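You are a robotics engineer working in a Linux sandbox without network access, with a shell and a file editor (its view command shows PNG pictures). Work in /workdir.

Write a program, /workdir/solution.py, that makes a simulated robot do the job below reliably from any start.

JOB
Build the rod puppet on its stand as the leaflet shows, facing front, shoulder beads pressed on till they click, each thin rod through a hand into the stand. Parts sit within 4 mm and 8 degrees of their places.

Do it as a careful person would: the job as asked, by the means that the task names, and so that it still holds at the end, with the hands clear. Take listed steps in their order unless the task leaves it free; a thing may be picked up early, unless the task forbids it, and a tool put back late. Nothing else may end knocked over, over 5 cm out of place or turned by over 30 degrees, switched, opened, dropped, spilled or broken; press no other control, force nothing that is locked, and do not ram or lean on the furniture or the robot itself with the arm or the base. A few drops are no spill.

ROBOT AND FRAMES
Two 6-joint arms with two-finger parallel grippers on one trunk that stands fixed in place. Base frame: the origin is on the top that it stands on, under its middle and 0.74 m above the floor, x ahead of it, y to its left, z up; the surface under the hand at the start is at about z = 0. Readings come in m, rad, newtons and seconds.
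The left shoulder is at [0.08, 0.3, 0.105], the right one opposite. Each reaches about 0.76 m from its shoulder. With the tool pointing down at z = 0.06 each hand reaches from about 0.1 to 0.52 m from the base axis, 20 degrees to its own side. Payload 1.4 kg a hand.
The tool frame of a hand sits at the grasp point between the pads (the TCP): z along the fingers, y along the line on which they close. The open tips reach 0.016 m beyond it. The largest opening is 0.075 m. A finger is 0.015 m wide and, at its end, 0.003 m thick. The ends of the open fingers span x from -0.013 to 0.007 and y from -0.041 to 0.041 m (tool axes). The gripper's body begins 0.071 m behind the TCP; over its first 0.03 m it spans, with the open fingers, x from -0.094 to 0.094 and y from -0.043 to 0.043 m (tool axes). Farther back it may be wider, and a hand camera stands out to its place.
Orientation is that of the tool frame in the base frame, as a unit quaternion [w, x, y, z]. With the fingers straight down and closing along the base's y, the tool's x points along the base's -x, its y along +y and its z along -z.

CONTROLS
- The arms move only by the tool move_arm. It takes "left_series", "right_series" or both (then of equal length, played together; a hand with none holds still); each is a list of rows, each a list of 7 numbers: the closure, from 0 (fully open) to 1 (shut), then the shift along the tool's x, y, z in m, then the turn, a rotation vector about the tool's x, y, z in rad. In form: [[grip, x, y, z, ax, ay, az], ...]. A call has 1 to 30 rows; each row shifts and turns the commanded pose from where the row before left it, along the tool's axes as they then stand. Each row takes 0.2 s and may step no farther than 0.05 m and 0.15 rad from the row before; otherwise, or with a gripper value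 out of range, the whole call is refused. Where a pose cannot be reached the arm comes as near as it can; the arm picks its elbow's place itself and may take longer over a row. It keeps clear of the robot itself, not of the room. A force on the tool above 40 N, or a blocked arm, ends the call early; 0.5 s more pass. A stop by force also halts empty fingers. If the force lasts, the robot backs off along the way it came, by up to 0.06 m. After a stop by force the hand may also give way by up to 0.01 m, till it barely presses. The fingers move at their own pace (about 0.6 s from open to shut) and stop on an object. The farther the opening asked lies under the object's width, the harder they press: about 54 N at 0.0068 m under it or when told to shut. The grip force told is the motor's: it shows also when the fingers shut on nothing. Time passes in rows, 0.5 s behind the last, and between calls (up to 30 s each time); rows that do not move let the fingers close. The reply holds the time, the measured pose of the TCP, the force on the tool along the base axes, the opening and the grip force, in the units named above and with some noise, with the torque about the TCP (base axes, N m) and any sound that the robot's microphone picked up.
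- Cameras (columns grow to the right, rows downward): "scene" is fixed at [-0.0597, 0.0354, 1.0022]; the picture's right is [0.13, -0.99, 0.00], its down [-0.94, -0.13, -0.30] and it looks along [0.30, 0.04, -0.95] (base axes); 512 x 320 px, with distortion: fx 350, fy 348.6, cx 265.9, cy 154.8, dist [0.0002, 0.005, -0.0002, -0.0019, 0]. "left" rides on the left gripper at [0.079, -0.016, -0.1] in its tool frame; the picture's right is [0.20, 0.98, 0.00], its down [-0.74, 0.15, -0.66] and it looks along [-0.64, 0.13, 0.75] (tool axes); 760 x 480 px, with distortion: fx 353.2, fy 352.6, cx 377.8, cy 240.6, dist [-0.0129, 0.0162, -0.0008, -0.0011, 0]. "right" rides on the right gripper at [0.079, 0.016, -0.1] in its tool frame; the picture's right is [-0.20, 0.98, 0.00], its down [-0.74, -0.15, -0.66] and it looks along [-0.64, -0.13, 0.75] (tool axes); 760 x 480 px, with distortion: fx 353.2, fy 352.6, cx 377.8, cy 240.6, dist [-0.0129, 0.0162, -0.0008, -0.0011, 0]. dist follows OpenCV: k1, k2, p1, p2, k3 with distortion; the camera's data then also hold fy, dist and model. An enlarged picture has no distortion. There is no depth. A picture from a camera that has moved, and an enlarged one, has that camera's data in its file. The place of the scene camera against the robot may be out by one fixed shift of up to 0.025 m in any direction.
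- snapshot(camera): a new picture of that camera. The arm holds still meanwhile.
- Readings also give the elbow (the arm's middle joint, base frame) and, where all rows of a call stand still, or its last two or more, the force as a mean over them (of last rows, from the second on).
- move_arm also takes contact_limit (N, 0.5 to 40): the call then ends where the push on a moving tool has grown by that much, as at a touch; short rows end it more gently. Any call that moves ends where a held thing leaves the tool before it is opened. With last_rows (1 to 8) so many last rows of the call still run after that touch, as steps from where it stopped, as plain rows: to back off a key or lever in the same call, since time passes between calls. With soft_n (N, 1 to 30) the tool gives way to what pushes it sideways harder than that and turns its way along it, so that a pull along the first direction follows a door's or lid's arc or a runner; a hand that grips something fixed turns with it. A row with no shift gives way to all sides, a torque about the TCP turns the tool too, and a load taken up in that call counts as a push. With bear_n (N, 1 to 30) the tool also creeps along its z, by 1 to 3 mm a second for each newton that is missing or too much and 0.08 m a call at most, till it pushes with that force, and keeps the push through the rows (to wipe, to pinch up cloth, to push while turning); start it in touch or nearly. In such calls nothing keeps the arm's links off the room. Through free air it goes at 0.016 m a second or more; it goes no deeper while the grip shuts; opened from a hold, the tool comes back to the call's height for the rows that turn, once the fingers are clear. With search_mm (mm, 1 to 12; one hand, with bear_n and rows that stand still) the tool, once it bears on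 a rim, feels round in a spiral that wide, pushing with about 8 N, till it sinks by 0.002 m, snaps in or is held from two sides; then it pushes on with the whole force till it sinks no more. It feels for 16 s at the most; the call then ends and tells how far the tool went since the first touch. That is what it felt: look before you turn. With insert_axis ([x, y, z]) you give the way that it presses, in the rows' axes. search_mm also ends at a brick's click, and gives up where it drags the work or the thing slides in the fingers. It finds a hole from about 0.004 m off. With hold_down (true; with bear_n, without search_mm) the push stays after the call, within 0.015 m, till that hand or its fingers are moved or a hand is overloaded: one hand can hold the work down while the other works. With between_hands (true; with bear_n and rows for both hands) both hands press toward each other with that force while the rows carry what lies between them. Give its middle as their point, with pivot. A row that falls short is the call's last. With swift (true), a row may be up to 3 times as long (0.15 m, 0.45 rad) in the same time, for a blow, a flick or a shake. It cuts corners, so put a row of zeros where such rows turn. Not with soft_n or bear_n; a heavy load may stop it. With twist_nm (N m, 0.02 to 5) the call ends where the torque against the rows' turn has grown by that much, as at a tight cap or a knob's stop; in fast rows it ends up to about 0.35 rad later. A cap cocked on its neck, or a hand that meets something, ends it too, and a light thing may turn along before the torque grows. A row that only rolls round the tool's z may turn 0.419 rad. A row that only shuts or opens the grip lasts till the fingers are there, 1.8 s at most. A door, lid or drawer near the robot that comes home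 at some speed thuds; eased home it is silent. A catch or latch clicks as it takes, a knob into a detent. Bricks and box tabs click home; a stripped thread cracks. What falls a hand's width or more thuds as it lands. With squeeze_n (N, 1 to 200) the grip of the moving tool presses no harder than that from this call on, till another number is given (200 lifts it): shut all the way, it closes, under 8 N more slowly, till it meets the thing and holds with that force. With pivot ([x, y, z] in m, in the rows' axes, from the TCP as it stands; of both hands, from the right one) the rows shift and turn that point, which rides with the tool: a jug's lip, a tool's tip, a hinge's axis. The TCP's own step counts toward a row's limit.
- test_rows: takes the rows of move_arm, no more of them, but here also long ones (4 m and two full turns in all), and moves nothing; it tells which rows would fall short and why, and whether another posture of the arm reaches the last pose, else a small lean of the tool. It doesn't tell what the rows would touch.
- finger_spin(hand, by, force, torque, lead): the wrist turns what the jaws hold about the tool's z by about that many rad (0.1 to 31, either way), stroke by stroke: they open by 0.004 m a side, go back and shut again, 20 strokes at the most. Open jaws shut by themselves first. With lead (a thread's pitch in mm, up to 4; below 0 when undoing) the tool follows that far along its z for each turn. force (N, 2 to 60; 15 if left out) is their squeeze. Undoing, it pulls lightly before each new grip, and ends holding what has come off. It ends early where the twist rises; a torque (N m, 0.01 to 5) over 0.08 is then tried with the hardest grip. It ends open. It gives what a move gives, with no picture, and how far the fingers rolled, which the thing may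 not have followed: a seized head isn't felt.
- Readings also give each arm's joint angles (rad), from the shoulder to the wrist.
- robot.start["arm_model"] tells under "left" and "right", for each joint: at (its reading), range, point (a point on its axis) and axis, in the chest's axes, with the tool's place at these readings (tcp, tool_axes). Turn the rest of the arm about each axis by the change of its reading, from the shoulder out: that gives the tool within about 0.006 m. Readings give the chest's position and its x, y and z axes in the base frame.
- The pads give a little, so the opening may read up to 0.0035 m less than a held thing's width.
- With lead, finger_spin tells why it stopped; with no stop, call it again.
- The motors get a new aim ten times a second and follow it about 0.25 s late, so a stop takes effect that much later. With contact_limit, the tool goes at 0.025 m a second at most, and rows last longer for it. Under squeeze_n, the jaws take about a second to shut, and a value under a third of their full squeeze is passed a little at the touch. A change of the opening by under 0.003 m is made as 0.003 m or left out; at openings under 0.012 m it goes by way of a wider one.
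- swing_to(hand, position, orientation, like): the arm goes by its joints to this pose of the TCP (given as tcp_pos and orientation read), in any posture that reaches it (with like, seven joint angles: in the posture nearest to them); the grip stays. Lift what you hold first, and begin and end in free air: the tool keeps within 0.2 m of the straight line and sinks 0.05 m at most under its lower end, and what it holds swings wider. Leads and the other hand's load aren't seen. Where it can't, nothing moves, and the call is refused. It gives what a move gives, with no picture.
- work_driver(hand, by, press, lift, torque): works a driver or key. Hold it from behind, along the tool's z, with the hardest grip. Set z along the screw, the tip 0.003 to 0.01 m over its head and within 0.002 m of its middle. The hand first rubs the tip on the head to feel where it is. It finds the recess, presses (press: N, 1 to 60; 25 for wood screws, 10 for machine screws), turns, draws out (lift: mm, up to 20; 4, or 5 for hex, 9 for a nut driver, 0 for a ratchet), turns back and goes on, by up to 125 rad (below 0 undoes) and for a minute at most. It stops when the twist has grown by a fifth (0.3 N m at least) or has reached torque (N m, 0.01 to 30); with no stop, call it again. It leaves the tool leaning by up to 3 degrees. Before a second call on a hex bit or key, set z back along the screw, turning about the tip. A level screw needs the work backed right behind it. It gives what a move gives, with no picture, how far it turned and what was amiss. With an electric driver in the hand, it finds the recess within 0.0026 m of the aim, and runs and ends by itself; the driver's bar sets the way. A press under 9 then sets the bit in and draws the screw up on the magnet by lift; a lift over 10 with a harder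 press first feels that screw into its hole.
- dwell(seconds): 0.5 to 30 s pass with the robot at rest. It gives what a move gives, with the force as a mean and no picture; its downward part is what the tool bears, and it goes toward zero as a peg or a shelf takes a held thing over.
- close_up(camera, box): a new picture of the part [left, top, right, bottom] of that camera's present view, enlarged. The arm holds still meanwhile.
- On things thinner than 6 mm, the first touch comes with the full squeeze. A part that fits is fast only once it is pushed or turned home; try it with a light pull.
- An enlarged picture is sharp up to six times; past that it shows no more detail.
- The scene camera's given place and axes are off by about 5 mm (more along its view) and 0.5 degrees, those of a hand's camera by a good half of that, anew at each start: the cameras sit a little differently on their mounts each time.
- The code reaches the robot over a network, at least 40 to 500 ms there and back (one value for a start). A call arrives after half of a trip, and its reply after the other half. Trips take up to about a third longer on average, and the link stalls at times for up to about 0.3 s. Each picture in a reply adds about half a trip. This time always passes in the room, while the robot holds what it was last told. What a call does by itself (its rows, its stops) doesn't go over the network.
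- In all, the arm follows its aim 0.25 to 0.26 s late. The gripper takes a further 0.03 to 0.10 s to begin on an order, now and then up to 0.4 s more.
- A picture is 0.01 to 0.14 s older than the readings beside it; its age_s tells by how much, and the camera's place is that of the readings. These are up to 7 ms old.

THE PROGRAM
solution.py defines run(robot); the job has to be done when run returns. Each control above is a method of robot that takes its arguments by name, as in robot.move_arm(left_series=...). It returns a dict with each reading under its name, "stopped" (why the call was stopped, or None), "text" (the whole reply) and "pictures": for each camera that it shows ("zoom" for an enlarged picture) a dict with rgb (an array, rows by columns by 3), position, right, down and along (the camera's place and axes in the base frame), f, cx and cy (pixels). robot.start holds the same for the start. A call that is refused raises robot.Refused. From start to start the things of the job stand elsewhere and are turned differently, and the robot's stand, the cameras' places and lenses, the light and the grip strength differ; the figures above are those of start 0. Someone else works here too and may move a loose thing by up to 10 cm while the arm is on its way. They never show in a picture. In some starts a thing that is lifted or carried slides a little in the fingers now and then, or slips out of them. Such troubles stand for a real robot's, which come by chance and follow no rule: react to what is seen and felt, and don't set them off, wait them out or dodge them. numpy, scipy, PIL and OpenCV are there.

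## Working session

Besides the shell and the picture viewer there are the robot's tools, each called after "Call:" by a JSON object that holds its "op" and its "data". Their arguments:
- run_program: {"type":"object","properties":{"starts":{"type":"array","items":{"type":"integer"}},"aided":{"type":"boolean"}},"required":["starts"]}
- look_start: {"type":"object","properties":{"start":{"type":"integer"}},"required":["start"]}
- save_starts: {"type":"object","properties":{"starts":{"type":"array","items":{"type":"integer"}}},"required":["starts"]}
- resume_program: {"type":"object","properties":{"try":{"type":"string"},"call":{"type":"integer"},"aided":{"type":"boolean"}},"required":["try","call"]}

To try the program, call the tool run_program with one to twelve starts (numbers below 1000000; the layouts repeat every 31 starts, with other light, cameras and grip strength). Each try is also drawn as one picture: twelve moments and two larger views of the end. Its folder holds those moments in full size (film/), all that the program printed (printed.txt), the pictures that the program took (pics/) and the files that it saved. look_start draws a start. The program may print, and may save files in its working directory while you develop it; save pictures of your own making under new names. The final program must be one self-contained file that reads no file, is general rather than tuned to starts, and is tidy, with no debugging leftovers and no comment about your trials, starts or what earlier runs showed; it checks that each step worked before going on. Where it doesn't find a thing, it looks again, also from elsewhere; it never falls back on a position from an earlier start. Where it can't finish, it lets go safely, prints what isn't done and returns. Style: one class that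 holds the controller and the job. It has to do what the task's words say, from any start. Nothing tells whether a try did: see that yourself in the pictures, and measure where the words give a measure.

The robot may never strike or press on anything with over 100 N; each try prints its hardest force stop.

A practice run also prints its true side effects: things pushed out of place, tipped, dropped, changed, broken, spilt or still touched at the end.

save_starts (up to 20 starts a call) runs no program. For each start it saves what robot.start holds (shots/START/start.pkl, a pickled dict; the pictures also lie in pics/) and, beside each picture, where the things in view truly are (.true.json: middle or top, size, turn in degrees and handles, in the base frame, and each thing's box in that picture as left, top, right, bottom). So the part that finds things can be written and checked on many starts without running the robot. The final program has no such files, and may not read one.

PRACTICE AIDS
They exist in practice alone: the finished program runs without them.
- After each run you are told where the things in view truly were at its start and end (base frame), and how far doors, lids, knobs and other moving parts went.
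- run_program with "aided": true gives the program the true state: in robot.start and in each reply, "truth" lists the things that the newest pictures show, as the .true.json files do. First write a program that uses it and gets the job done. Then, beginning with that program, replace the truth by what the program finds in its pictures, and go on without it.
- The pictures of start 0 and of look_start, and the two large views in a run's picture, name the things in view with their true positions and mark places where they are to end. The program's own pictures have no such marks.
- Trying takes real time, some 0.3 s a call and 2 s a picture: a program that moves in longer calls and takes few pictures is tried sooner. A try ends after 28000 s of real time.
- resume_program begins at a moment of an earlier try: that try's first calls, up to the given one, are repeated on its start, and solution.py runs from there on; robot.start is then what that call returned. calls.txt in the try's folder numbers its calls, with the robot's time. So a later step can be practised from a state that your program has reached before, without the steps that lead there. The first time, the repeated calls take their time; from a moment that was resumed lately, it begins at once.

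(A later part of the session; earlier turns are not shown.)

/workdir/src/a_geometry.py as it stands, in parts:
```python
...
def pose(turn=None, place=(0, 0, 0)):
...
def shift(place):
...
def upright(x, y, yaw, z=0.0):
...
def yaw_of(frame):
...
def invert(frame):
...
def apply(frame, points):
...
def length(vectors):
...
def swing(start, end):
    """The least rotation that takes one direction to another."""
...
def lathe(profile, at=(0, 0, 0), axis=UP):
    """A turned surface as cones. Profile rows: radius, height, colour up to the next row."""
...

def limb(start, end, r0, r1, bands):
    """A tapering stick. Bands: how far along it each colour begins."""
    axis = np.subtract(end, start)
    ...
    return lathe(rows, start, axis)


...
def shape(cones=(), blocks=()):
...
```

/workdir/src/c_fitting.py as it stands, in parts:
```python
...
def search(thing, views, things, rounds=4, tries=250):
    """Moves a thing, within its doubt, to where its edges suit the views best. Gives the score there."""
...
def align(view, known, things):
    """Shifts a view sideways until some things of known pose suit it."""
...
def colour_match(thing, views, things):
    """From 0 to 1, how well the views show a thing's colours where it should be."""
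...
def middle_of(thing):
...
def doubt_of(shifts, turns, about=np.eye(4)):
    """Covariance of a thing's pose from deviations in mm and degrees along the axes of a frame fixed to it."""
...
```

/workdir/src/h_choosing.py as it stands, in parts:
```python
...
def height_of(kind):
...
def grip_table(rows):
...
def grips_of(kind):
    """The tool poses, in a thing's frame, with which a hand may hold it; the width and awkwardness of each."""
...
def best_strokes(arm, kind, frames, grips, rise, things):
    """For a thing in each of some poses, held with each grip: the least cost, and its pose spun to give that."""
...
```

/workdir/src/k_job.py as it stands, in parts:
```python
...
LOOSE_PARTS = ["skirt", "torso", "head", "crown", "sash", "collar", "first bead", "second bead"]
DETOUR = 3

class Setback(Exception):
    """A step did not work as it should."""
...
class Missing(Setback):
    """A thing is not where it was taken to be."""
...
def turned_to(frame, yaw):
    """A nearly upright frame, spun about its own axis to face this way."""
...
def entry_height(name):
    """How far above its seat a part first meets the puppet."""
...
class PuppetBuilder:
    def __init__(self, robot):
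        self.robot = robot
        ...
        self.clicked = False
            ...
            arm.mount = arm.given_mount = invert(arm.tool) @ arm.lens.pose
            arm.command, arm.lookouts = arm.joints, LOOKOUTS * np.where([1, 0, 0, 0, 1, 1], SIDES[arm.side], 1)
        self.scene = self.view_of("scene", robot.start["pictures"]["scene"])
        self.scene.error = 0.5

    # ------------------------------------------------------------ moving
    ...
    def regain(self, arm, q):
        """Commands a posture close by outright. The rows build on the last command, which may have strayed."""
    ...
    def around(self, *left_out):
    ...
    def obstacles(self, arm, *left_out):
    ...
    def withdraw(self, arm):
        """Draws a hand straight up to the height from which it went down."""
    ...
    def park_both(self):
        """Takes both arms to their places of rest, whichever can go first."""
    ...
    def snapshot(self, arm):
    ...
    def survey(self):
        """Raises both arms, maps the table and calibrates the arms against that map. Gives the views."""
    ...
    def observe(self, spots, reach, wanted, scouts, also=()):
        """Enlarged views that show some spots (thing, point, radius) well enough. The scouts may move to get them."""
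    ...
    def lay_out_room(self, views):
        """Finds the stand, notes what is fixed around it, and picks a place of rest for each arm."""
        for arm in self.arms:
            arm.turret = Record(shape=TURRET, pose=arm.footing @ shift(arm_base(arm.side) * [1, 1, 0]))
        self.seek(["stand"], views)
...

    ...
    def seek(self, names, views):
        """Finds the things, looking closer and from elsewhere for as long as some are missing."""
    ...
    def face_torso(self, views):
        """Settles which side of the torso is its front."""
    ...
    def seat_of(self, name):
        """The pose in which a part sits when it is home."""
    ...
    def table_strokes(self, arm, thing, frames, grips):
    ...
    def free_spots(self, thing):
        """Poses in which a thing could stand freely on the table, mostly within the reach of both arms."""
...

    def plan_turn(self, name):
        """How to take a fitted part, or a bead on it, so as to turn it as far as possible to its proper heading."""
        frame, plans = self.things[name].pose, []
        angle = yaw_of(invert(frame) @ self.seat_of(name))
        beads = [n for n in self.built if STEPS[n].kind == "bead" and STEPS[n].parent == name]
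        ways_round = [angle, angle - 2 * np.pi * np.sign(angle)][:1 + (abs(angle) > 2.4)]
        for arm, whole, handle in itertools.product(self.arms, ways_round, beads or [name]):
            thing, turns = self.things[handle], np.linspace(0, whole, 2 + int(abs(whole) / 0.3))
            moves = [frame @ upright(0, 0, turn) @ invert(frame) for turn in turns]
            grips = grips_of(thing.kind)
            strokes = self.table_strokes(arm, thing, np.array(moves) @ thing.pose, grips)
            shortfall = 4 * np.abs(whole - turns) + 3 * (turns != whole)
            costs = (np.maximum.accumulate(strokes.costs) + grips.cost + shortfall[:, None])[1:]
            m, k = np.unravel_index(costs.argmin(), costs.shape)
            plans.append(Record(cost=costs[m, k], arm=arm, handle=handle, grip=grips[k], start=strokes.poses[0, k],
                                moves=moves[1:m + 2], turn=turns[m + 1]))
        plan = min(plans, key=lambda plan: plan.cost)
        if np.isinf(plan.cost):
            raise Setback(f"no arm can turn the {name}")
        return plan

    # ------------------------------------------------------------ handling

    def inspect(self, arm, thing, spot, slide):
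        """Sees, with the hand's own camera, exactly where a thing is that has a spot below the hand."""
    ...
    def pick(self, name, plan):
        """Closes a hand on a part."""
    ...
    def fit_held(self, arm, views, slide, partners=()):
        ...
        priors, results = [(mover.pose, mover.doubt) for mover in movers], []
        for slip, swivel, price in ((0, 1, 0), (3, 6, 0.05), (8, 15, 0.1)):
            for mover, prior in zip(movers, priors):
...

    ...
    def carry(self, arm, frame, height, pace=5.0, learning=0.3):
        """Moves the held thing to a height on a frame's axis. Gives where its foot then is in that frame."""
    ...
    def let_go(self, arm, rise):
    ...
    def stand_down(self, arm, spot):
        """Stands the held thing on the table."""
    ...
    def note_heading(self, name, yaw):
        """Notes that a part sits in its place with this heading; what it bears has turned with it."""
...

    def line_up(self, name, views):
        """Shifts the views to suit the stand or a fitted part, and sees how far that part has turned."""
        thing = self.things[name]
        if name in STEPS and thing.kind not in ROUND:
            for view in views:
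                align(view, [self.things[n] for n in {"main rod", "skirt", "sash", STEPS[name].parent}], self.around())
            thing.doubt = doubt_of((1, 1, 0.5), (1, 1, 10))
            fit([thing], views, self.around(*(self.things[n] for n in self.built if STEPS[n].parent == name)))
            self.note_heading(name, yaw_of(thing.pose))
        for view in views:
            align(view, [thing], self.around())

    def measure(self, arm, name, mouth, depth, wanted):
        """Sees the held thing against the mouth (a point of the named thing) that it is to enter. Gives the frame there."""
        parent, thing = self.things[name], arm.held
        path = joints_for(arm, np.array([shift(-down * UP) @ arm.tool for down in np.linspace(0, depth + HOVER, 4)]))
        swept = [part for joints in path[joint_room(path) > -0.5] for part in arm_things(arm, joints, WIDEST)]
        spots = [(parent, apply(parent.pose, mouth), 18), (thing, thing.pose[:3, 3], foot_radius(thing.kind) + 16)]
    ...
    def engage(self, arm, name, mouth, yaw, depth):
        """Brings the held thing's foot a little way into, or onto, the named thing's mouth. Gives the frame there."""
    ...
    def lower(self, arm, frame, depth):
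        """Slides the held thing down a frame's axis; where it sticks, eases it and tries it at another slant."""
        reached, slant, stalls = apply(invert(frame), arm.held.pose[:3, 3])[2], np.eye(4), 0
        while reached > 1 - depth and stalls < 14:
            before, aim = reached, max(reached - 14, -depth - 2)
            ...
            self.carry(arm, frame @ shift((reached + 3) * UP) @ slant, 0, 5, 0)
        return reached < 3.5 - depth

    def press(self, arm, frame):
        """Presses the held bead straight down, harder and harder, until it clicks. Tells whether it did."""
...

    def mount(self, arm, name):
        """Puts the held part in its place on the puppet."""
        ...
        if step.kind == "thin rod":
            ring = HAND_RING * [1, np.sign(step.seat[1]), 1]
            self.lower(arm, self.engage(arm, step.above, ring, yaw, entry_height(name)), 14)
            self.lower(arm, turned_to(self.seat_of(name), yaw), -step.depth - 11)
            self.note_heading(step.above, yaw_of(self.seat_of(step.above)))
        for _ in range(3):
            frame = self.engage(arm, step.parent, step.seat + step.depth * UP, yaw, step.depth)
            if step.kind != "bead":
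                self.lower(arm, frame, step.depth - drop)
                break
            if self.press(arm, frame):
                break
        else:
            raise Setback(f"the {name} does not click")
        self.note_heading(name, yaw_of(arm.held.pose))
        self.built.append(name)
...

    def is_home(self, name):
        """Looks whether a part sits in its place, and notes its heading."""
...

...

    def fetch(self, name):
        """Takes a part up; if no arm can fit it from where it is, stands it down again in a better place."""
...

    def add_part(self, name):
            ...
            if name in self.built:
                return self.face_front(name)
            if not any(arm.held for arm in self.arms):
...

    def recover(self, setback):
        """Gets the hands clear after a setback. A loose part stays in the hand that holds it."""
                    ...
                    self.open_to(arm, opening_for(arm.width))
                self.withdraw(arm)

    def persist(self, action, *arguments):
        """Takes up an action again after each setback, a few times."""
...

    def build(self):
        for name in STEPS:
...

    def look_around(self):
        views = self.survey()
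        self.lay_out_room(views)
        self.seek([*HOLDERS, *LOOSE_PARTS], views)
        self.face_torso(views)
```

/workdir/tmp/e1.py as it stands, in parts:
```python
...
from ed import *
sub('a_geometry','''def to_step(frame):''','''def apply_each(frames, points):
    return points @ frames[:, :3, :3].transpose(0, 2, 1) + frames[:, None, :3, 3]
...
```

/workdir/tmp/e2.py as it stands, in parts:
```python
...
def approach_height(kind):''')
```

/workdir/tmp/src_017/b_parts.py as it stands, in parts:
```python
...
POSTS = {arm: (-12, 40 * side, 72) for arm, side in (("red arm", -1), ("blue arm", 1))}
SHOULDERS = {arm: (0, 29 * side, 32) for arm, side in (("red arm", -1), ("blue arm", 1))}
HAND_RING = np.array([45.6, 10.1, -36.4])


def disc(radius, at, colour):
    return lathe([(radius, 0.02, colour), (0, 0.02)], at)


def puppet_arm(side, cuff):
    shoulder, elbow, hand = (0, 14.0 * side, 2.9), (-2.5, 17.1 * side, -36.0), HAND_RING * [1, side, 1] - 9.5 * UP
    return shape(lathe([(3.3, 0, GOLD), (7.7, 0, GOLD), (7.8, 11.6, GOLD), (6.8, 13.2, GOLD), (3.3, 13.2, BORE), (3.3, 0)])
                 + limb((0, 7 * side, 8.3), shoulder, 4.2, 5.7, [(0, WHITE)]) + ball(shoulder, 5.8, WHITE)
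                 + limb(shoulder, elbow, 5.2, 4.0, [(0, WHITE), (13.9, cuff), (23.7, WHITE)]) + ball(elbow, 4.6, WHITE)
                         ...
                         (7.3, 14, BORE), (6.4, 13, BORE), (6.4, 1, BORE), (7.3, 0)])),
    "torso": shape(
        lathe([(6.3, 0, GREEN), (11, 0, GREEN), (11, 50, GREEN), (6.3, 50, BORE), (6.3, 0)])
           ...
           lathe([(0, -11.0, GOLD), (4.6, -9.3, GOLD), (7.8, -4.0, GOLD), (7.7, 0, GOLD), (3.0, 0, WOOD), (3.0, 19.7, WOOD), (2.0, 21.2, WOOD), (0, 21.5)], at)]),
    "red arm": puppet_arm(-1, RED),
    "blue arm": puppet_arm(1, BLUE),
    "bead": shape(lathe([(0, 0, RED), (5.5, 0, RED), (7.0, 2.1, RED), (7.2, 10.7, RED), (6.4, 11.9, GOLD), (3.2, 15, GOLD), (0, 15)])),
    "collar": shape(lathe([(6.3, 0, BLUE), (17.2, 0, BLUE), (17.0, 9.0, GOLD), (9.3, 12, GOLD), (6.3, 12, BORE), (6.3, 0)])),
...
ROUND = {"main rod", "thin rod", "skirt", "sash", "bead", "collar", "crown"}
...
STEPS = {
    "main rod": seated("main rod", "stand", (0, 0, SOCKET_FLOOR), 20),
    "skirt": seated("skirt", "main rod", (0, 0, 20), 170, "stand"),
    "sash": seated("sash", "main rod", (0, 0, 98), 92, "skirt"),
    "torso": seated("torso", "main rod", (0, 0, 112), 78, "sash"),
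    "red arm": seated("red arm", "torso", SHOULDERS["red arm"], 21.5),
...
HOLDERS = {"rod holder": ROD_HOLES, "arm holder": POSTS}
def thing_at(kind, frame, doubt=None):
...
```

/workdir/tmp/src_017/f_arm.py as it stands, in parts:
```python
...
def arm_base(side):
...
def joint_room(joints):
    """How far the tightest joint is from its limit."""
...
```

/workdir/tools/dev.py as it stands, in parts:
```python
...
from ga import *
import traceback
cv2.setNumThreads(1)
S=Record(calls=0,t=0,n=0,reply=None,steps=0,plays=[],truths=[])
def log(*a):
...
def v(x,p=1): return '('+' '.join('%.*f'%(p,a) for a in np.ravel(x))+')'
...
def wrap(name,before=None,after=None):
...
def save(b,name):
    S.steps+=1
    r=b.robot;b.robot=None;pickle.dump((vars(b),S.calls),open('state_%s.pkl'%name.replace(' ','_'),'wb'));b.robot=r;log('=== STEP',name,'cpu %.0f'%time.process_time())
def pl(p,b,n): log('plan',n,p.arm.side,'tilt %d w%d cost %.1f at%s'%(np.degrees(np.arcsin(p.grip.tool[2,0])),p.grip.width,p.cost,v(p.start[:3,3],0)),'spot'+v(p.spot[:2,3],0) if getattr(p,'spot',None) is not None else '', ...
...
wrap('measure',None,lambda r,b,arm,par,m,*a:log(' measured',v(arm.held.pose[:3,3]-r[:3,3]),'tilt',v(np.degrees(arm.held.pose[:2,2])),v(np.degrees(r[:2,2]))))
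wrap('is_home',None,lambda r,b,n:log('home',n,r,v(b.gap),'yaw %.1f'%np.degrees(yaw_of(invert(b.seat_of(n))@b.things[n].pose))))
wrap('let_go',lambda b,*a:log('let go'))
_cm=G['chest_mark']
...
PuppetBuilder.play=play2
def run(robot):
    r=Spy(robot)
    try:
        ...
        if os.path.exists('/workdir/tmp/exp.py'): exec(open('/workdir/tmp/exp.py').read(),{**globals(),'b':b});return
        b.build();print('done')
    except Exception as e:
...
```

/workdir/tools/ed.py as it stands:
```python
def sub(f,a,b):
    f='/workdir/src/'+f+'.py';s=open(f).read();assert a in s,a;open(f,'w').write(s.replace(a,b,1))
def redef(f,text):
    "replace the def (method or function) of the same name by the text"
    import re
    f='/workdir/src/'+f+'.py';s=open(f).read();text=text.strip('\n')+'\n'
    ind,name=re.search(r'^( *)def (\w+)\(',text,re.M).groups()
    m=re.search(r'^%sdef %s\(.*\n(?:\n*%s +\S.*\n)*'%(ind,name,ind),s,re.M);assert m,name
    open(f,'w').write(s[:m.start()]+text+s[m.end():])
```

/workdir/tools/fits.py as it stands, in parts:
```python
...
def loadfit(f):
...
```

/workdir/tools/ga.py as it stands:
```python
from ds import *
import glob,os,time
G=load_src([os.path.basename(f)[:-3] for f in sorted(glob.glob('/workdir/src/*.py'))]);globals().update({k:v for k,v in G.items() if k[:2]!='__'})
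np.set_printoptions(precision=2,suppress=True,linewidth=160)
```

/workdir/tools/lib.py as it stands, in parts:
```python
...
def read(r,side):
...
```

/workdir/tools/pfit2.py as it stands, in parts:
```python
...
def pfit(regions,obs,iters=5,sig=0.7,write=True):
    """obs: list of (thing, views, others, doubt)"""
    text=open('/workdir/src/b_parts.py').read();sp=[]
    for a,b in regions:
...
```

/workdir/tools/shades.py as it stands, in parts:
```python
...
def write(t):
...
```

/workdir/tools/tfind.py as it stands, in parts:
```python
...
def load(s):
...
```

View /workdir/tmp/m.jpg

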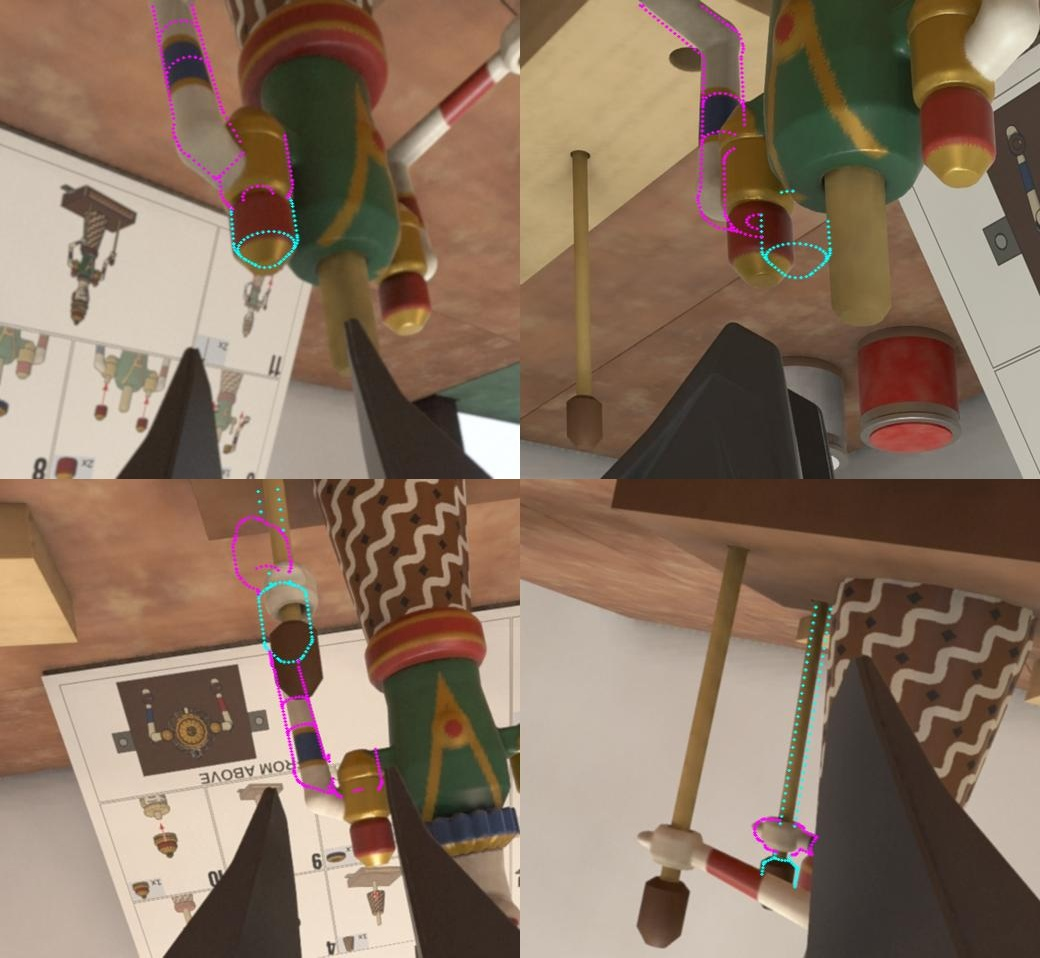

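```bash
cd /workdir && cat > tmp/e3.py <<'E'
import sys;sys.path.insert(0,'tools')
from ed import *
s=open('src/b_parts.py').read()
a=s.index('    "torso": shape(');b=s.index('    "red arm": puppet_arm')
s=s[:a]+'''    "torso": shape(TORSO + [c for at in SHOULDERS.values() for c in lathe(PIN, at)]),
    "beaded torso": shape(TORSO + [c for at in SHOULDERS.values() for c in lathe(SLEEVE, at) + lathe(BEAD, at + 13.5 * UP)]),
'''+s[b:]
s=s.replace('lathe([(3.3, 0, GOLD), (7.7, 0, GOLD), (7.8, 11.6, GOLD), (6.8, 13.2, GOLD), (3.3, 13.2, BORE), (3.3, 0)])','lathe(SLEEVE)')
s=s.replace('lathe([(0, 0, RED), (5.5, 0, RED), (7.0, 2.1, RED), (7.2, 10.7, RED), (6.4, 11.9, GOLD), (3.2, 15, GOLD), (0, 15)])','lathe(BEAD)')
s=s.replace('''HAND_RING = np.array([45.6, 10.1, -36.4])
''','''HAND_RING = np.array([45.6, 10.1, -36.4])
PIN = [(3.0, 0, WOOD), (3.0, 19.7, WOOD), (2.0, 21.2, WOOD), (0, 21.5)]
SLEEVE = [(3.3, 0, GOLD), (7.7, 0, GOLD), (7.8, 11.6, GOLD), (6.8, 13.2, GOLD), (3.3, 13.2, BORE), (3.3, 0)]
BEAD = [(0, 0, RED), (5.5, 0, RED), (7.0, 2.1, RED), (7.2, 10.7, RED), (6.4, 11.9, GOLD), (3.2, 15, GOLD), (0, 15)]
TORSO = (lathe([(6.3, 0, GREEN), (11, 0, GREEN), (11, 50, GREEN), (6.3, 50, BORE), (6.3, 0)])
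         + [c for side in (-1, 1) for c in
            lathe([(12.0, 0, GREEN), (11.9, 9.8, GREEN), (14.4, 30.1, GREEN), (14.3, 42.8, GREEN), (10.5, 49.9)], (0, 3.8 * side, 0))
            + disc(4, (0, 10.4 * side, 49.8), GREEN) + [c for x in (-5, 5) for c in disc(3.6, (x, 8.7 * side, 49.8), GREEN)]
            + limb((0, 16 * side, 26.9), (0, 26 * side, 27.1), 5.0, 5.5, [(0, GREEN)])
            + lathe([(0, 21, GOLD), (4.6, 22.7, GOLD), (7.8, 28, GOLD), (7.7, 32, GOLD), (3.0, 32)], (0, 29 * side, 0))])
''')
d='''def disc(radius, at, colour):
    return lathe([(radius, 0.02, colour), (0, 0.02)], at)


'''
s=s.replace(d,'')
open('src/b_parts.py','w').write(s)
sub('a_geometry','def limb(',d+'def limb(')

redef('k_job','''
    def line_up(self, name, views):
        """Shifts the views to suit the stand or a fitted part. Sees how far that part, and what bears it, has turned."""
        thing = self.things[name]
        if name in POSTS:
            self.line_up("torso", views)
        if name in STEPS and thing.kind not in ROUND:
            for view in views:
                align(view, [self.things[n] for n in self.built if n in (*COLUMN, STEPS[name].parent)], self.around())
            riders = [self.things[n] for n in self.built if STEPS[n].parent == name]
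            whole = thing_at("beaded torso" if len(riders) == 4 else name, thing.pose, doubt_of((1, 1, 0.5), (1, 1, 10)))
            fit([whole], views, self.around(thing, *riders))
            if whole.support > 0.3 and whole.doubt[5, 5] < 0.04 ** 2:
                self.note_heading(name, yaw_of(whole.pose))
        for view in views:
            align(view, [thing], self.around())
''')
sub('k_job','DETOUR = 3','COLUMN = ("main rod", "skirt", "sash", "collar")\nDETOUR = 3')
redef('k_job','''
    def plan_turn(self, name):
        """How to take a fitted part, or a bead on it, so as to right it and turn it towards its proper heading."""
        part, seat, plans = self.things[name], self.seat_of(name), []
        angle = 0 if part.kind in ROUND else yaw_of(invert(part.pose) @ seat)
        seat = turned_to(seat, yaw_of(part.pose))
        beads = [n for n in self.built if STEPS[n].kind == "bead" and STEPS[n].parent == name]
        ways_round = [angle, angle - 2 * np.pi * np.sign(angle)][:1 + (abs(angle) > 2.4)]
        for arm, whole, handle in itertools.product(self.arms, ways_round, beads or [name]):
            thing, turns = self.things[handle], np.linspace(0, whole, 2 + int(abs(whole) / 0.3))
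            moves = np.array([seat @ upright(0, 0, turn) @ invert(part.pose) for turn in turns])
            grips, rise = grips_of(thing.kind), approach_height(thing.kind) + (part.pose - seat)[2, 3]
            strokes = best_strokes(arm, thing.kind, moves @ thing.pose, grips, rise, self.obstacles(arm, thing))
            shortfall = 4 * np.abs(whole - turns) + 3 * (turns != whole)
            costs = (np.maximum.accumulate(strokes.costs) + grips.cost + shortfall[:, None])[1:]
            m, k = np.unravel_index(costs.argmin(), costs.shape)
            start = invert(moves[0]) @ strokes.poses[0, k]
            plans.append(Record(cost=costs[m, k], arm=arm, handle=handle, grip=grips[k], start=start,
                                path=moves[1:m + 2] @ start, turn=turns[m + 1]))
        plan = min(plans, key=lambda plan: plan.cost)
        if np.isinf(plan.cost):
            raise Setback(f"no arm can turn the {name}")
        return plan
''')
sub('k_job','while reached > 1 - depth and stalls < 14:','while reached > 1 - depth and stalls < 3 + depth // 15:')
sub('k_job','''    def mount(self, arm, name):''','''    def is_in(self, arm, name, mouth, depth):
        """Looks whether the held thing's foot has gone at least so deep through the named thing's mouth."""
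        foot = apply(invert(self.measure(arm, name, mouth, 0, 1.5)), arm.held.pose[:3, 3])
        return foot[2] < -depth and length(foot[:2]) < 5

    def thread(self, arm, name, yaw):
        """Passes the held thin rod through the puppet's hand, and leads both to just above the hole in the stand."""
        step = STEPS[name]
        ring = HAND_RING * [1, np.sign(step.seat[1]), 1]
        self.lower(arm, self.engage(arm, step.above, ring, yaw, entry_height(name)), 18)
        if not self.is_in(arm, step.above, ring, 8):
            raise Setback(f"the {name} has not gone through the hand")
        self.lower(arm, turned_to(self.seat_of(name), yaw), -step.depth - 11)
        self.note_heading(step.above, yaw_of(self.seat_of(step.above)))

    def mount(self, arm, name):''')
sub('k_job','stalls < 3 + depth // 15:','stalls < 3 + abs(depth) // 15:')
sub('k_job','''            ring = HAND_RING * [1, np.sign(step.seat[1]), 1]
            self.lower(arm, self.engage(arm, step.above, ring, yaw, entry_height(name)), 14)
            self.lower(arm, turned_to(self.seat_of(name), yaw), -step.depth - 11)
            self.note_heading(step.above, yaw_of(self.seat_of(step.above)))
        for _ in range(3):
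            frame = self.engage(arm, step.parent, step.seat + step.depth * UP, yaw, step.depth)
            if step.kind != "bead":
                self.lower(arm, frame, step.depth - drop)
                break
            if self.press(arm, frame):
                break
        else:
            raise Setback(f"the {name} does not click")
''','''            self.thread(arm, name, yaw)
        mouth = step.seat + step.depth * UP
        for _ in range(3):
            frame = self.engage(arm, step.parent, mouth, yaw, step.depth)
            if step.kind == "bead":
                home = self.press(arm, frame)
            else:
                home = self.lower(arm, frame, step.depth - drop) or self.is_in(arm, step.parent, mouth, 8)
            if home:
                break
        else:
            raise Setback(f"the {name} does not go home")
''')
s=open('src/k_job.py').read()
a=s.index('    def is_home(');b=s.index('    def fetch(')
s=s[:a]+'''    def check_seat(self, name):
        """Sees how a fitted part sits, and notes that: its heading, and whether it leans or has stuck on its way."""
        step, thing = STEPS[name], self.things[name]
        thing.pose = seat = turned_to(self.seat_of(name), yaw_of(thing.pose))
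        slim = step.kind == "thin rod"
        point, reach = apply(seat, 110 * UP) if slim else middle_of(thing), max(0.6 * height_of(step.kind), 55)
        for wanted in (0.8, 0.4, 0.2):
            views = self.observe([(part, point, 0.8 * reach) for part in (thing, self.things[step.above])], reach, wanted, self.arms)
            for view in views:
                align(view, [self.things[n] for n in ("stand", *self.built)], self.around())
            self.line_up(step.above, views)
            best = None
            for height in np.arange(0, step.depth + 4, 6):
                trial = thing_at(step.kind, seat @ shift(height * UP), doubt_of((0.7, 0.7, 2), (1 + slim, 1 + slim, 10)))
                fit([trial], views, self.around(thing))
                trial.merit = trial.support * colour_match(trial, views, self.around(thing)) - 0.08 * (height > 0)
                best = trial if not best or trial.merit > best.merit else best
                if best.merit > 0.5:
                    break
            height = (best.pose - seat)[2, 3]
            if best.merit > 0.2 and (height < 3 or wanted < 0.8):
                self.note_heading(name, yaw_of(best.pose))
                if slim:
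                    thing.pose = pose(swing(UP, apply(best.pose, 115 * UP) - seat[:3, 3]), seat[:3, 3])
                thing.pose = thing.pose @ shift(height * (height >= 3 and step.kind != "bead") * UP)
                return
        raise Missing(thing, "does not sit in its place")

    def settle(self, name):
        """Turns, rights and lowers a fitted part until it sits as it should. Tells whether that was needed."""
        thing = self.things[name]
        for attempt in range(6):
            self.check_seat(name)
            off = invert(self.seat_of(name)) @ thing.pose
            turned = 0 if thing.kind in ROUND else abs(yaw_of(off)) / (0.2 if name in POSTS else 0.06)
            if max(turned, length(off[:2, 2]) / 0.03) < 1 + 0.2 * attempt and off[2, 3] < 3 + attempt:
                return attempt > 0
            self.park_both()
            plan = self.plan_turn(name)
            heading = yaw_of(thing.pose) + plan.turn
            self.pick(plan.handle, plan)
            path = shift(apply(plan.arm.held.pose - plan.start, apply(plan.grip.tool, PAD))) @ plan.path
            for frame in [*path, path[-1]]:
                self.carry(plan.arm, frame, off[2, 3] + 0.5, 5)
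            if off[2, 3] > 2:
                self.lower(plan.arm, path[-1] @ shift(off[2, 3] * UP), off[2, 3])
            self.note_heading(name, heading)
            self.let_go(plan.arm, approach_height(plan.arm.held.kind) + off[2, 3])
        raise Setback(f"the {name} does not sit as it should")

'''+s[b:]
s=s.replace('self.face_front','self.settle')
a=s.index('    def build(')
s=s[:a]+'''    def look_around(self):
        views = self.survey()
        self.lay_out_room(views)
        self.seek([*HOLDERS, *LOOSE_PARTS], views)
        self.face_torso(views)

    def build(self):
        for name in STEPS:
            if name in ("collar", "first thin rod"):
                self.persist(self.settle, "torso")
            if name not in self.built:
                self.persist(self.add_part, name)
        for _ in range(3):
            if not any([self.persist(self.add_part, name) for name in ("first thin rod", "second thin rod", "head", "crown")]):
                break

    def clear_hands(self):
        """Stands down whatever a hand still holds, and takes both hands away from the work."""
        for arm in self.arms:
            spots = self.free_spots(arm.held) if arm.held else []
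            if len(spots):
                strokes = self.table_strokes(arm, arm.held, spots, grip_table([(shift(3 * UP) @ invert(arm.grip), arm.width, 0)]))
                with contextlib.suppress(Setback):
                    self.stand_down(arm, strokes.poses[strokes.costs.argmin(), 0])
        self.persist(self.park_both)

    def run(self):
        try:
            self.look_around()
            self.build()
        except Setback as setback:
            print(f"Not finished: {setback}. Not fitted:", ", ".join(n for n in STEPS if n not in self.built) or "nothing")
            self.recover(setback)
        with contextlib.suppress(Setback):
            self.clear_hands()


def run(robot):
    PuppetBuilder(robot).run()
'''
s=s.replace('''SIDES[arm.side], 1)
        self.scene =''','''SIDES[arm.side], 1)
            arm.rest = arm.lookouts[0]
            arm.turret = Record(shape=TURRET, pose=shift(arm_base(arm.side) * [1, 1, 0]))
        self.scene =''')
s=s.replace('arm.turret = Record(shape=TURRET, pose=arm.footing @ shift(arm_base(arm.side) * [1, 1, 0]))','arm.turret.pose = arm.footing @ arm.turret.pose')
s=s.replace('''                self.withdraw(arm)

''','''                if joint_room(arm.joints) < -0.3:
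                    self.regain(arm, arm.rest)
                self.withdraw(arm)

''')
open('src/k_job.py','w').write(s)
d=open('tools/dev.py').read()
a=d.index("wrap('is_home'");b=d.index("wrap('let_go'")
d=d[:a]+'''def hm(r,b,n):
    o=invert(b.seat_of(n))@b.things[n].pose
    log('home',n,'top',v(o[:2,2]*115),'h %.1f'%o[2,3],'' if STEPS[n].kind in ROUND else 'yaw %.1f'%np.degrees(yaw_of(o)),'| yaws',*['%.0f'%np.degrees(yaw_of(invert(b.things['stand'].pose)@b.things[k].pose)) for k in('torso','red arm','blue arm','head') if k in b.built],'| true',report(b))
wrap('check_seat',None,hm);wrap('is_in',None,lambda r,*a:log('is_in',r));wrap('press',None,lambda r,*a:log('press',r))
def report(b,full=False):
    if not S.truths: return ''
    return judge(S.truths,full)
_al=G['align']
def al(view,*a):
    p=view.pose;_al(view,*a)
    if length((view.pose-p)[:3,3])>6: log('  align',view.camera,v((view.pose-p)[:3,3]))
G['align']=al
'''+d[b:]
d=d.replace("import traceback","import traceback\nfrom judge import judge")
d=d.replace("b.build();print('done')","b.build();b.clear_hands();r.snapshot(camera='scene');print('done');log('END',report(b,True))")
d=d.replace("def run(robot):","del run\ndef run(robot):")
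open('tools/dev.py','w').write(d)
E
python tmp/e3.py; cat > tools/judge.py <<'E'
"dev only: the truth of aided runs against the puppet's proper pose"
import numpy as np
def judge(truths,full=False):
    last={}
    for c,n,T in truths:
        names={t['name'] for t in T}
        for k in names:
            new=[t for t in T if t['name']==k]
            old=[o for o in last.get(k,[]) if all(np.linalg.norm(np.subtract(o['centre'],t['centre']))>.02 for t in new)]
            last[k]=(new+old)[:2 if('thin' in k or 'bead' in k) else 1]
    get=lambda w:[t for k,v in last.items() if w in k for t in v]
    if not get('leaflet'): return 'no leaflet'
    y0=get('leaflet')[0]['yaw'];w=lambda a:(a+180)%360-180
    out=' '.join('%d'%w(t['yaw']-y0) for k in('torso','red-cuffed','blue-cuffed','head') for t in get(k) if t['centre'][2]>.12)
    a=np.radians(y0-90);R=np.array([[np.cos(a),np.sin(a)],[-np.sin(a),np.cos(a)]])
    col=[t['centre'][:2] for k,z in(('skirt',.06),('main rod',0),('sash',.1)) for t in get(k) if t['centre'][2]>z]
    if len(col)==3:
        c=np.mean(col,0)
        for t in get('thin'):
            p=R@(np.array(t['centre'][:2])-c)*1000
            if np.abs(p).max()<60: out+=' rod%+d(%.1f %.1f z%d t%d)'%(np.sign(p[1]),p[0]-46,p[1]-41*np.sign(p[1]),t['centre'][2]*1000-70,t['tilt'])
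        if full:
            for k,z in(('main rod',101),('skirt',65),('sash',111),('torso',144),('red-cuffed',133),('blue-cuffed',133),('bead',171),('collar',174),('head',216),('crown',261)):
                for t in get(k):
                    d=np.linalg.norm(np.array(t['centre'][:2])-c)*1000-{'red-cuffed':42,'blue-cuffed':42,'bead':29,'head':2.5}.get(k,0)
                    if abs(t['centre'][2]*1000-z)>1.1 or abs(d)>2.5 or t['tilt']>3: out+=' !%s dz%d r%.0f t%d'%(k,t['centre'][2]*1000-z,d,t['tilt'])
    return out
E
cat tools/ds.py; cat > tools/build.sh <<'E'
#!/bin/bash
# build.sh [out]: concatenates src into one file
python - "${1:-/workdir/tmp/final.py}" <<'P'
import glob,sys
open(sys.argv[1],'w').write('\n\n'.join(open(f).read().strip('\n')+'\n' for f in sorted(glob.glob('/workdir/src/*.py'))))
P
E
chmod +x tools/build.sh; tools/build.sh; python -m pyflakes tmp/final.py 2>&1 | head; cd tools; python -c "import dev"; python - <<'E'
import json,glob
print({t['name'] for f in glob.glob('/workdir/shots/[0-5]/pics/*.true.json') for t in json.load(open(f))['things']})
E
```

```text
import pickle,sys,numpy as np
sys.path.insert(0,'/workdir/tools')
from mont import mont
def load_src(names):
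    g={}
    exec(compile('\n\n'.join(open(f'/workdir/src/{n}.py').read() for n in names),'src','exec'),g);return g
python3.13: No module named pyflakes
{'white paint tin', 'puppet leaflet', 'thin hand rod', 'batik puppet skirt', 'red-cuffed puppet arm', 'red sash ring', 'arm holder', 'red shoulder bead', 'gold puppet crown', 'thick main rod', 'blue-cuffed puppet arm', 'folded yellow t-shirt', 'rod holder', 'green puppet torso', 'red paint tin', 'white-faced puppet head', 'blue collar'}
```

```bash
cd /workdir && cat > tmp/e4.py <<'E'
import sys;sys.path.insert(0,'tools')
from ed import *
s=open('src/k_job.py').read()
a=s.index('    def is_in(');b=s.index('    def thread(')
open('src/k_job.py','w').write(s[:a]+s[b:])
sub('k_job','''        if not self.is_in(arm, step.above, ring, 8):
''','''        foot = apply(invert(self.measure(arm, step.above, ring, entry_height(name), 1.5)), arm.held.pose[:3, 3])
        if foot[2] > -8 or length(foot[:2]) > 6:
''')
sub('k_job','''            if step.kind == "bead":
                home = self.press(arm, frame)
            else:
                home = self.lower(arm, frame, step.depth - drop) or self.is_in(arm, step.parent, mouth, 8)
            if home:
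''','''            if self.press(arm, frame) if step.kind == "bead" else self.lower(arm, frame, step.depth - drop) > 8:
''')
sub('k_job','''        return reached < 3.5 - depth
''','''        return -reached
''')
sub('k_job','''down a frame's axis; where it sticks, eases it and tries it at another slant."""''','''down a frame's axis, trying other slants where it sticks. Gives the depth reached."""''')
sub('k_job','''            riders = [self.things[n] for n in self.built if STEPS[n].parent == name]
            whole = thing_at("beaded torso" if len(riders) == 4 else name, thing.pose, doubt_of((1, 1, 0.5), (1, 1, 10)))
            fit([whole], views, self.around(thing, *riders))
            if whole.support > 0.3 and whole.doubt[5, 5] < 0.04 ** 2:
                self.note_heading(name, yaw_of(whole.pose))
''','''            seen = self.try_fitted(name, views, thing.pose, doubt_of((1, 1, 0.5), (1, 1, 10)))
            if seen.support > 0.3 and seen.doubt[5, 5] < 0.04 ** 2:
                self.note_heading(name, yaw_of(seen.pose))
''')
sub('k_job','''    def line_up(''','''    def try_fitted(self, name, views, frame, doubt):
        """A part of the puppet as the views show it near a pose, with its merit."""
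        riders = [self.things[n] for n in self.built if STEPS[n].parent == name == "torso"]
        seen = thing_at("beaded torso" if len(riders) == 4 else STEPS[name].kind, frame, doubt)
        others = self.around(self.things[name], *riders)
        fit([seen], views, others)
        seen.merit = seen.support * colour_match(seen, views, others)
        return seen

    def line_up(''')
sub('k_job','''                trial = thing_at(step.kind, seat @ shift(height * UP), doubt_of((0.7, 0.7, 2), (1 + slim, 1 + slim, 10)))
                fit([trial], views, self.around(thing))
                trial.merit = trial.support * colour_match(trial, views, self.around(thing)) - 0.08 * (height > 0)
''','''                trial = self.try_fitted(name, views, seat @ shift(height * UP), doubt_of((0.7, 0.7, 2), (1 + slim, 1 + slim, 10)))
                trial.merit -= 0.08 * (height > 0)
''')
sub('k_job','if best.merit > 0.5:\n                    break\n            height','if best.merit > 0.45:\n                    break\n            height')
sub('k_job','((0, 1, 0), (3, 6, 0.05)','((0, 1.5, 0), (3, 6, 0.05)')
E
python tmp/e4.py; cat > tmp/t.py <<'E'
# offline test of check_seat on the views that is_home had
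import sys;sys.path.insert(0,'/workdir/tools')
from fits import *
import re
for run in sys.argv[1:]:
  d=f'runs/017_start{run}/';step=None;o=''
  for l in open(d+'log.txt'):
    m=re.search(r'=== STEP (.*) cpu',l)
    if m: step=m.group(1)
    m=re.search(r'home (.*) (True|False) \((.*)\) yaw (.*)',l)
    if not m: continue
    n=m.group(1);c=int(l.split()[0])
    b=PuppetBuilder.__new__(PuppetBuilder);vars(b).update(pickle.load(open(d+'state_%s.pkl'%step.replace(' ','_'),'rb'))[0])
    if step[0]=='f' and c<pickle.load(open(d+'state_a_collar.pkl','rb'))[1]+1: vars(b).update(pickle.load(open(d+'state_a_collar.pkl','rb'))[0])
    for t in b.things.values(): t.shape=SHAPES[t.kind]
    M,V,things,pri=loadfit(glob.glob(d+'fits/%04d_%s*'%(c,STEPS[n].kind.replace(' ','')))[0])
    if n not in b.built: b.built.append(n)
    b.note_heading(n,yaw_of(pri[1][0]));k=[];b.observe=lambda *a:k.append(1) or V
    ms=[];tf=b.try_fitted
    def tf2(nn,*a):
        r=tf(nn,*a)
        if nn==n: ms.append(int(100*r.merit))
        return r
    b.try_fitted=tf2
    try: b.check_seat(n)
    except Missing: o+=' MISSING'
    off=invert(b.seat_of(n))@b.things[n].pose
    o+=' %s%s'%(n.split()[-1][:3],ms[:4] if len(ms)>1 else ms[0])+('x%d'%len(k))*(len(k)>1)+('h%.0f'%off[2,3])*bool(off[2,3]>1)+(str((off[:2,2]*115).round()) if 'thin' in n else '' if STEPS[n].kind in ROUND else '(%.0f/%.0f)'%(np.degrees(yaw_of(off)),float(m.group(4))))
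    if 'thin' in n or 'bead' in n: o+='t%.0f'%np.degrees(yaw_of(invert(b.seat_of('torso'))@b.things['torso'].pose))
    if n=='second thin rod':
        for nn in (n,'first thin rod','head'):
            for a in b.arms: a.joints=a.rest
            try: p=b.plan_turn(nn);o+=' P%.1f'%p.cost
            except Setback as e: o+=' '+str(e)
  print(run,o)
E
export OPENBLAS_NUM_THREADS=1; (python tmp/t.py 0 1 6 & python tmp/t.py 3 5; wait)
```

```text
3  rod77 ski57 sas53 tor55(0/0) arm65(-6/-6) arm75(1/1) bea68t1 bea69t-1 tor47(-1/-1) col69 hea60(1/1) cro74 tor[41, 38, 11, 10](-1/-1) rod59[-2. -3.]t-1 rod77[ 1. -1.]t-6 P1.7 P1.5 P3.3
5  rod75 ski64 sas55 tor50(-0/-0) arm62(1/1) arm70(-0/-0) bea54t8 bea68t4 tor48(4/4) tor[44, 39, 34, 17](1/1) col65 hea59(-0/-0) cro75 tor48(1/1) rod73[ 0. -0.]t1 rod66[-5.  4.]t2 P1.5 P1.7 P3.3
0  rod63 ski69 sas[33, 19, 11, 10] tor54(0/0) arm67(-0/-0) arm68(-0/0) bea68t-0 bea65t-5 tor56(-5/-5) tor52(-0/0) col60 hea61(-0/-0) cro63 tor[43, 41, 13, 12](-1/-1) rod71[ 1. -0.]t0 rod69[-1. -1.]t-0 P1.7 P1.6 P3.6
1  rod78 ski58 sas[43, 22, 10, 9] tor65(-0/-0) arm63(-1/0) arm68(-2/-2) bea66t-10 bea70t-14 tor50(-14/-14) tor[43, 40, 22, 16](-1/-1) col63 hea46(-0/-0) cro67 tor49(-1/-2) rod76[-1.  2.]t-1 rod67[-2. -1.]t-0 P1.3 P1.6 P3.2
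6  rod64 ski61 sas57 tor60(-0/-0) arm60(-0/-0) arm55(-0/-0) bea65t1 MISSING bea[14, 3, 13, 7]x3t-13 tor53(-13/-13) tor[39, 37, 20, 15](0/0) col64 hea62(0/0) cro60 tor46(4/3)
```

```bash
cd /workdir && ls tmp/exp.py 2>&1; cp -r src tmp/src_019
```

```text
ls: cannot access 'tmp/exp.py': No such file or directory
```

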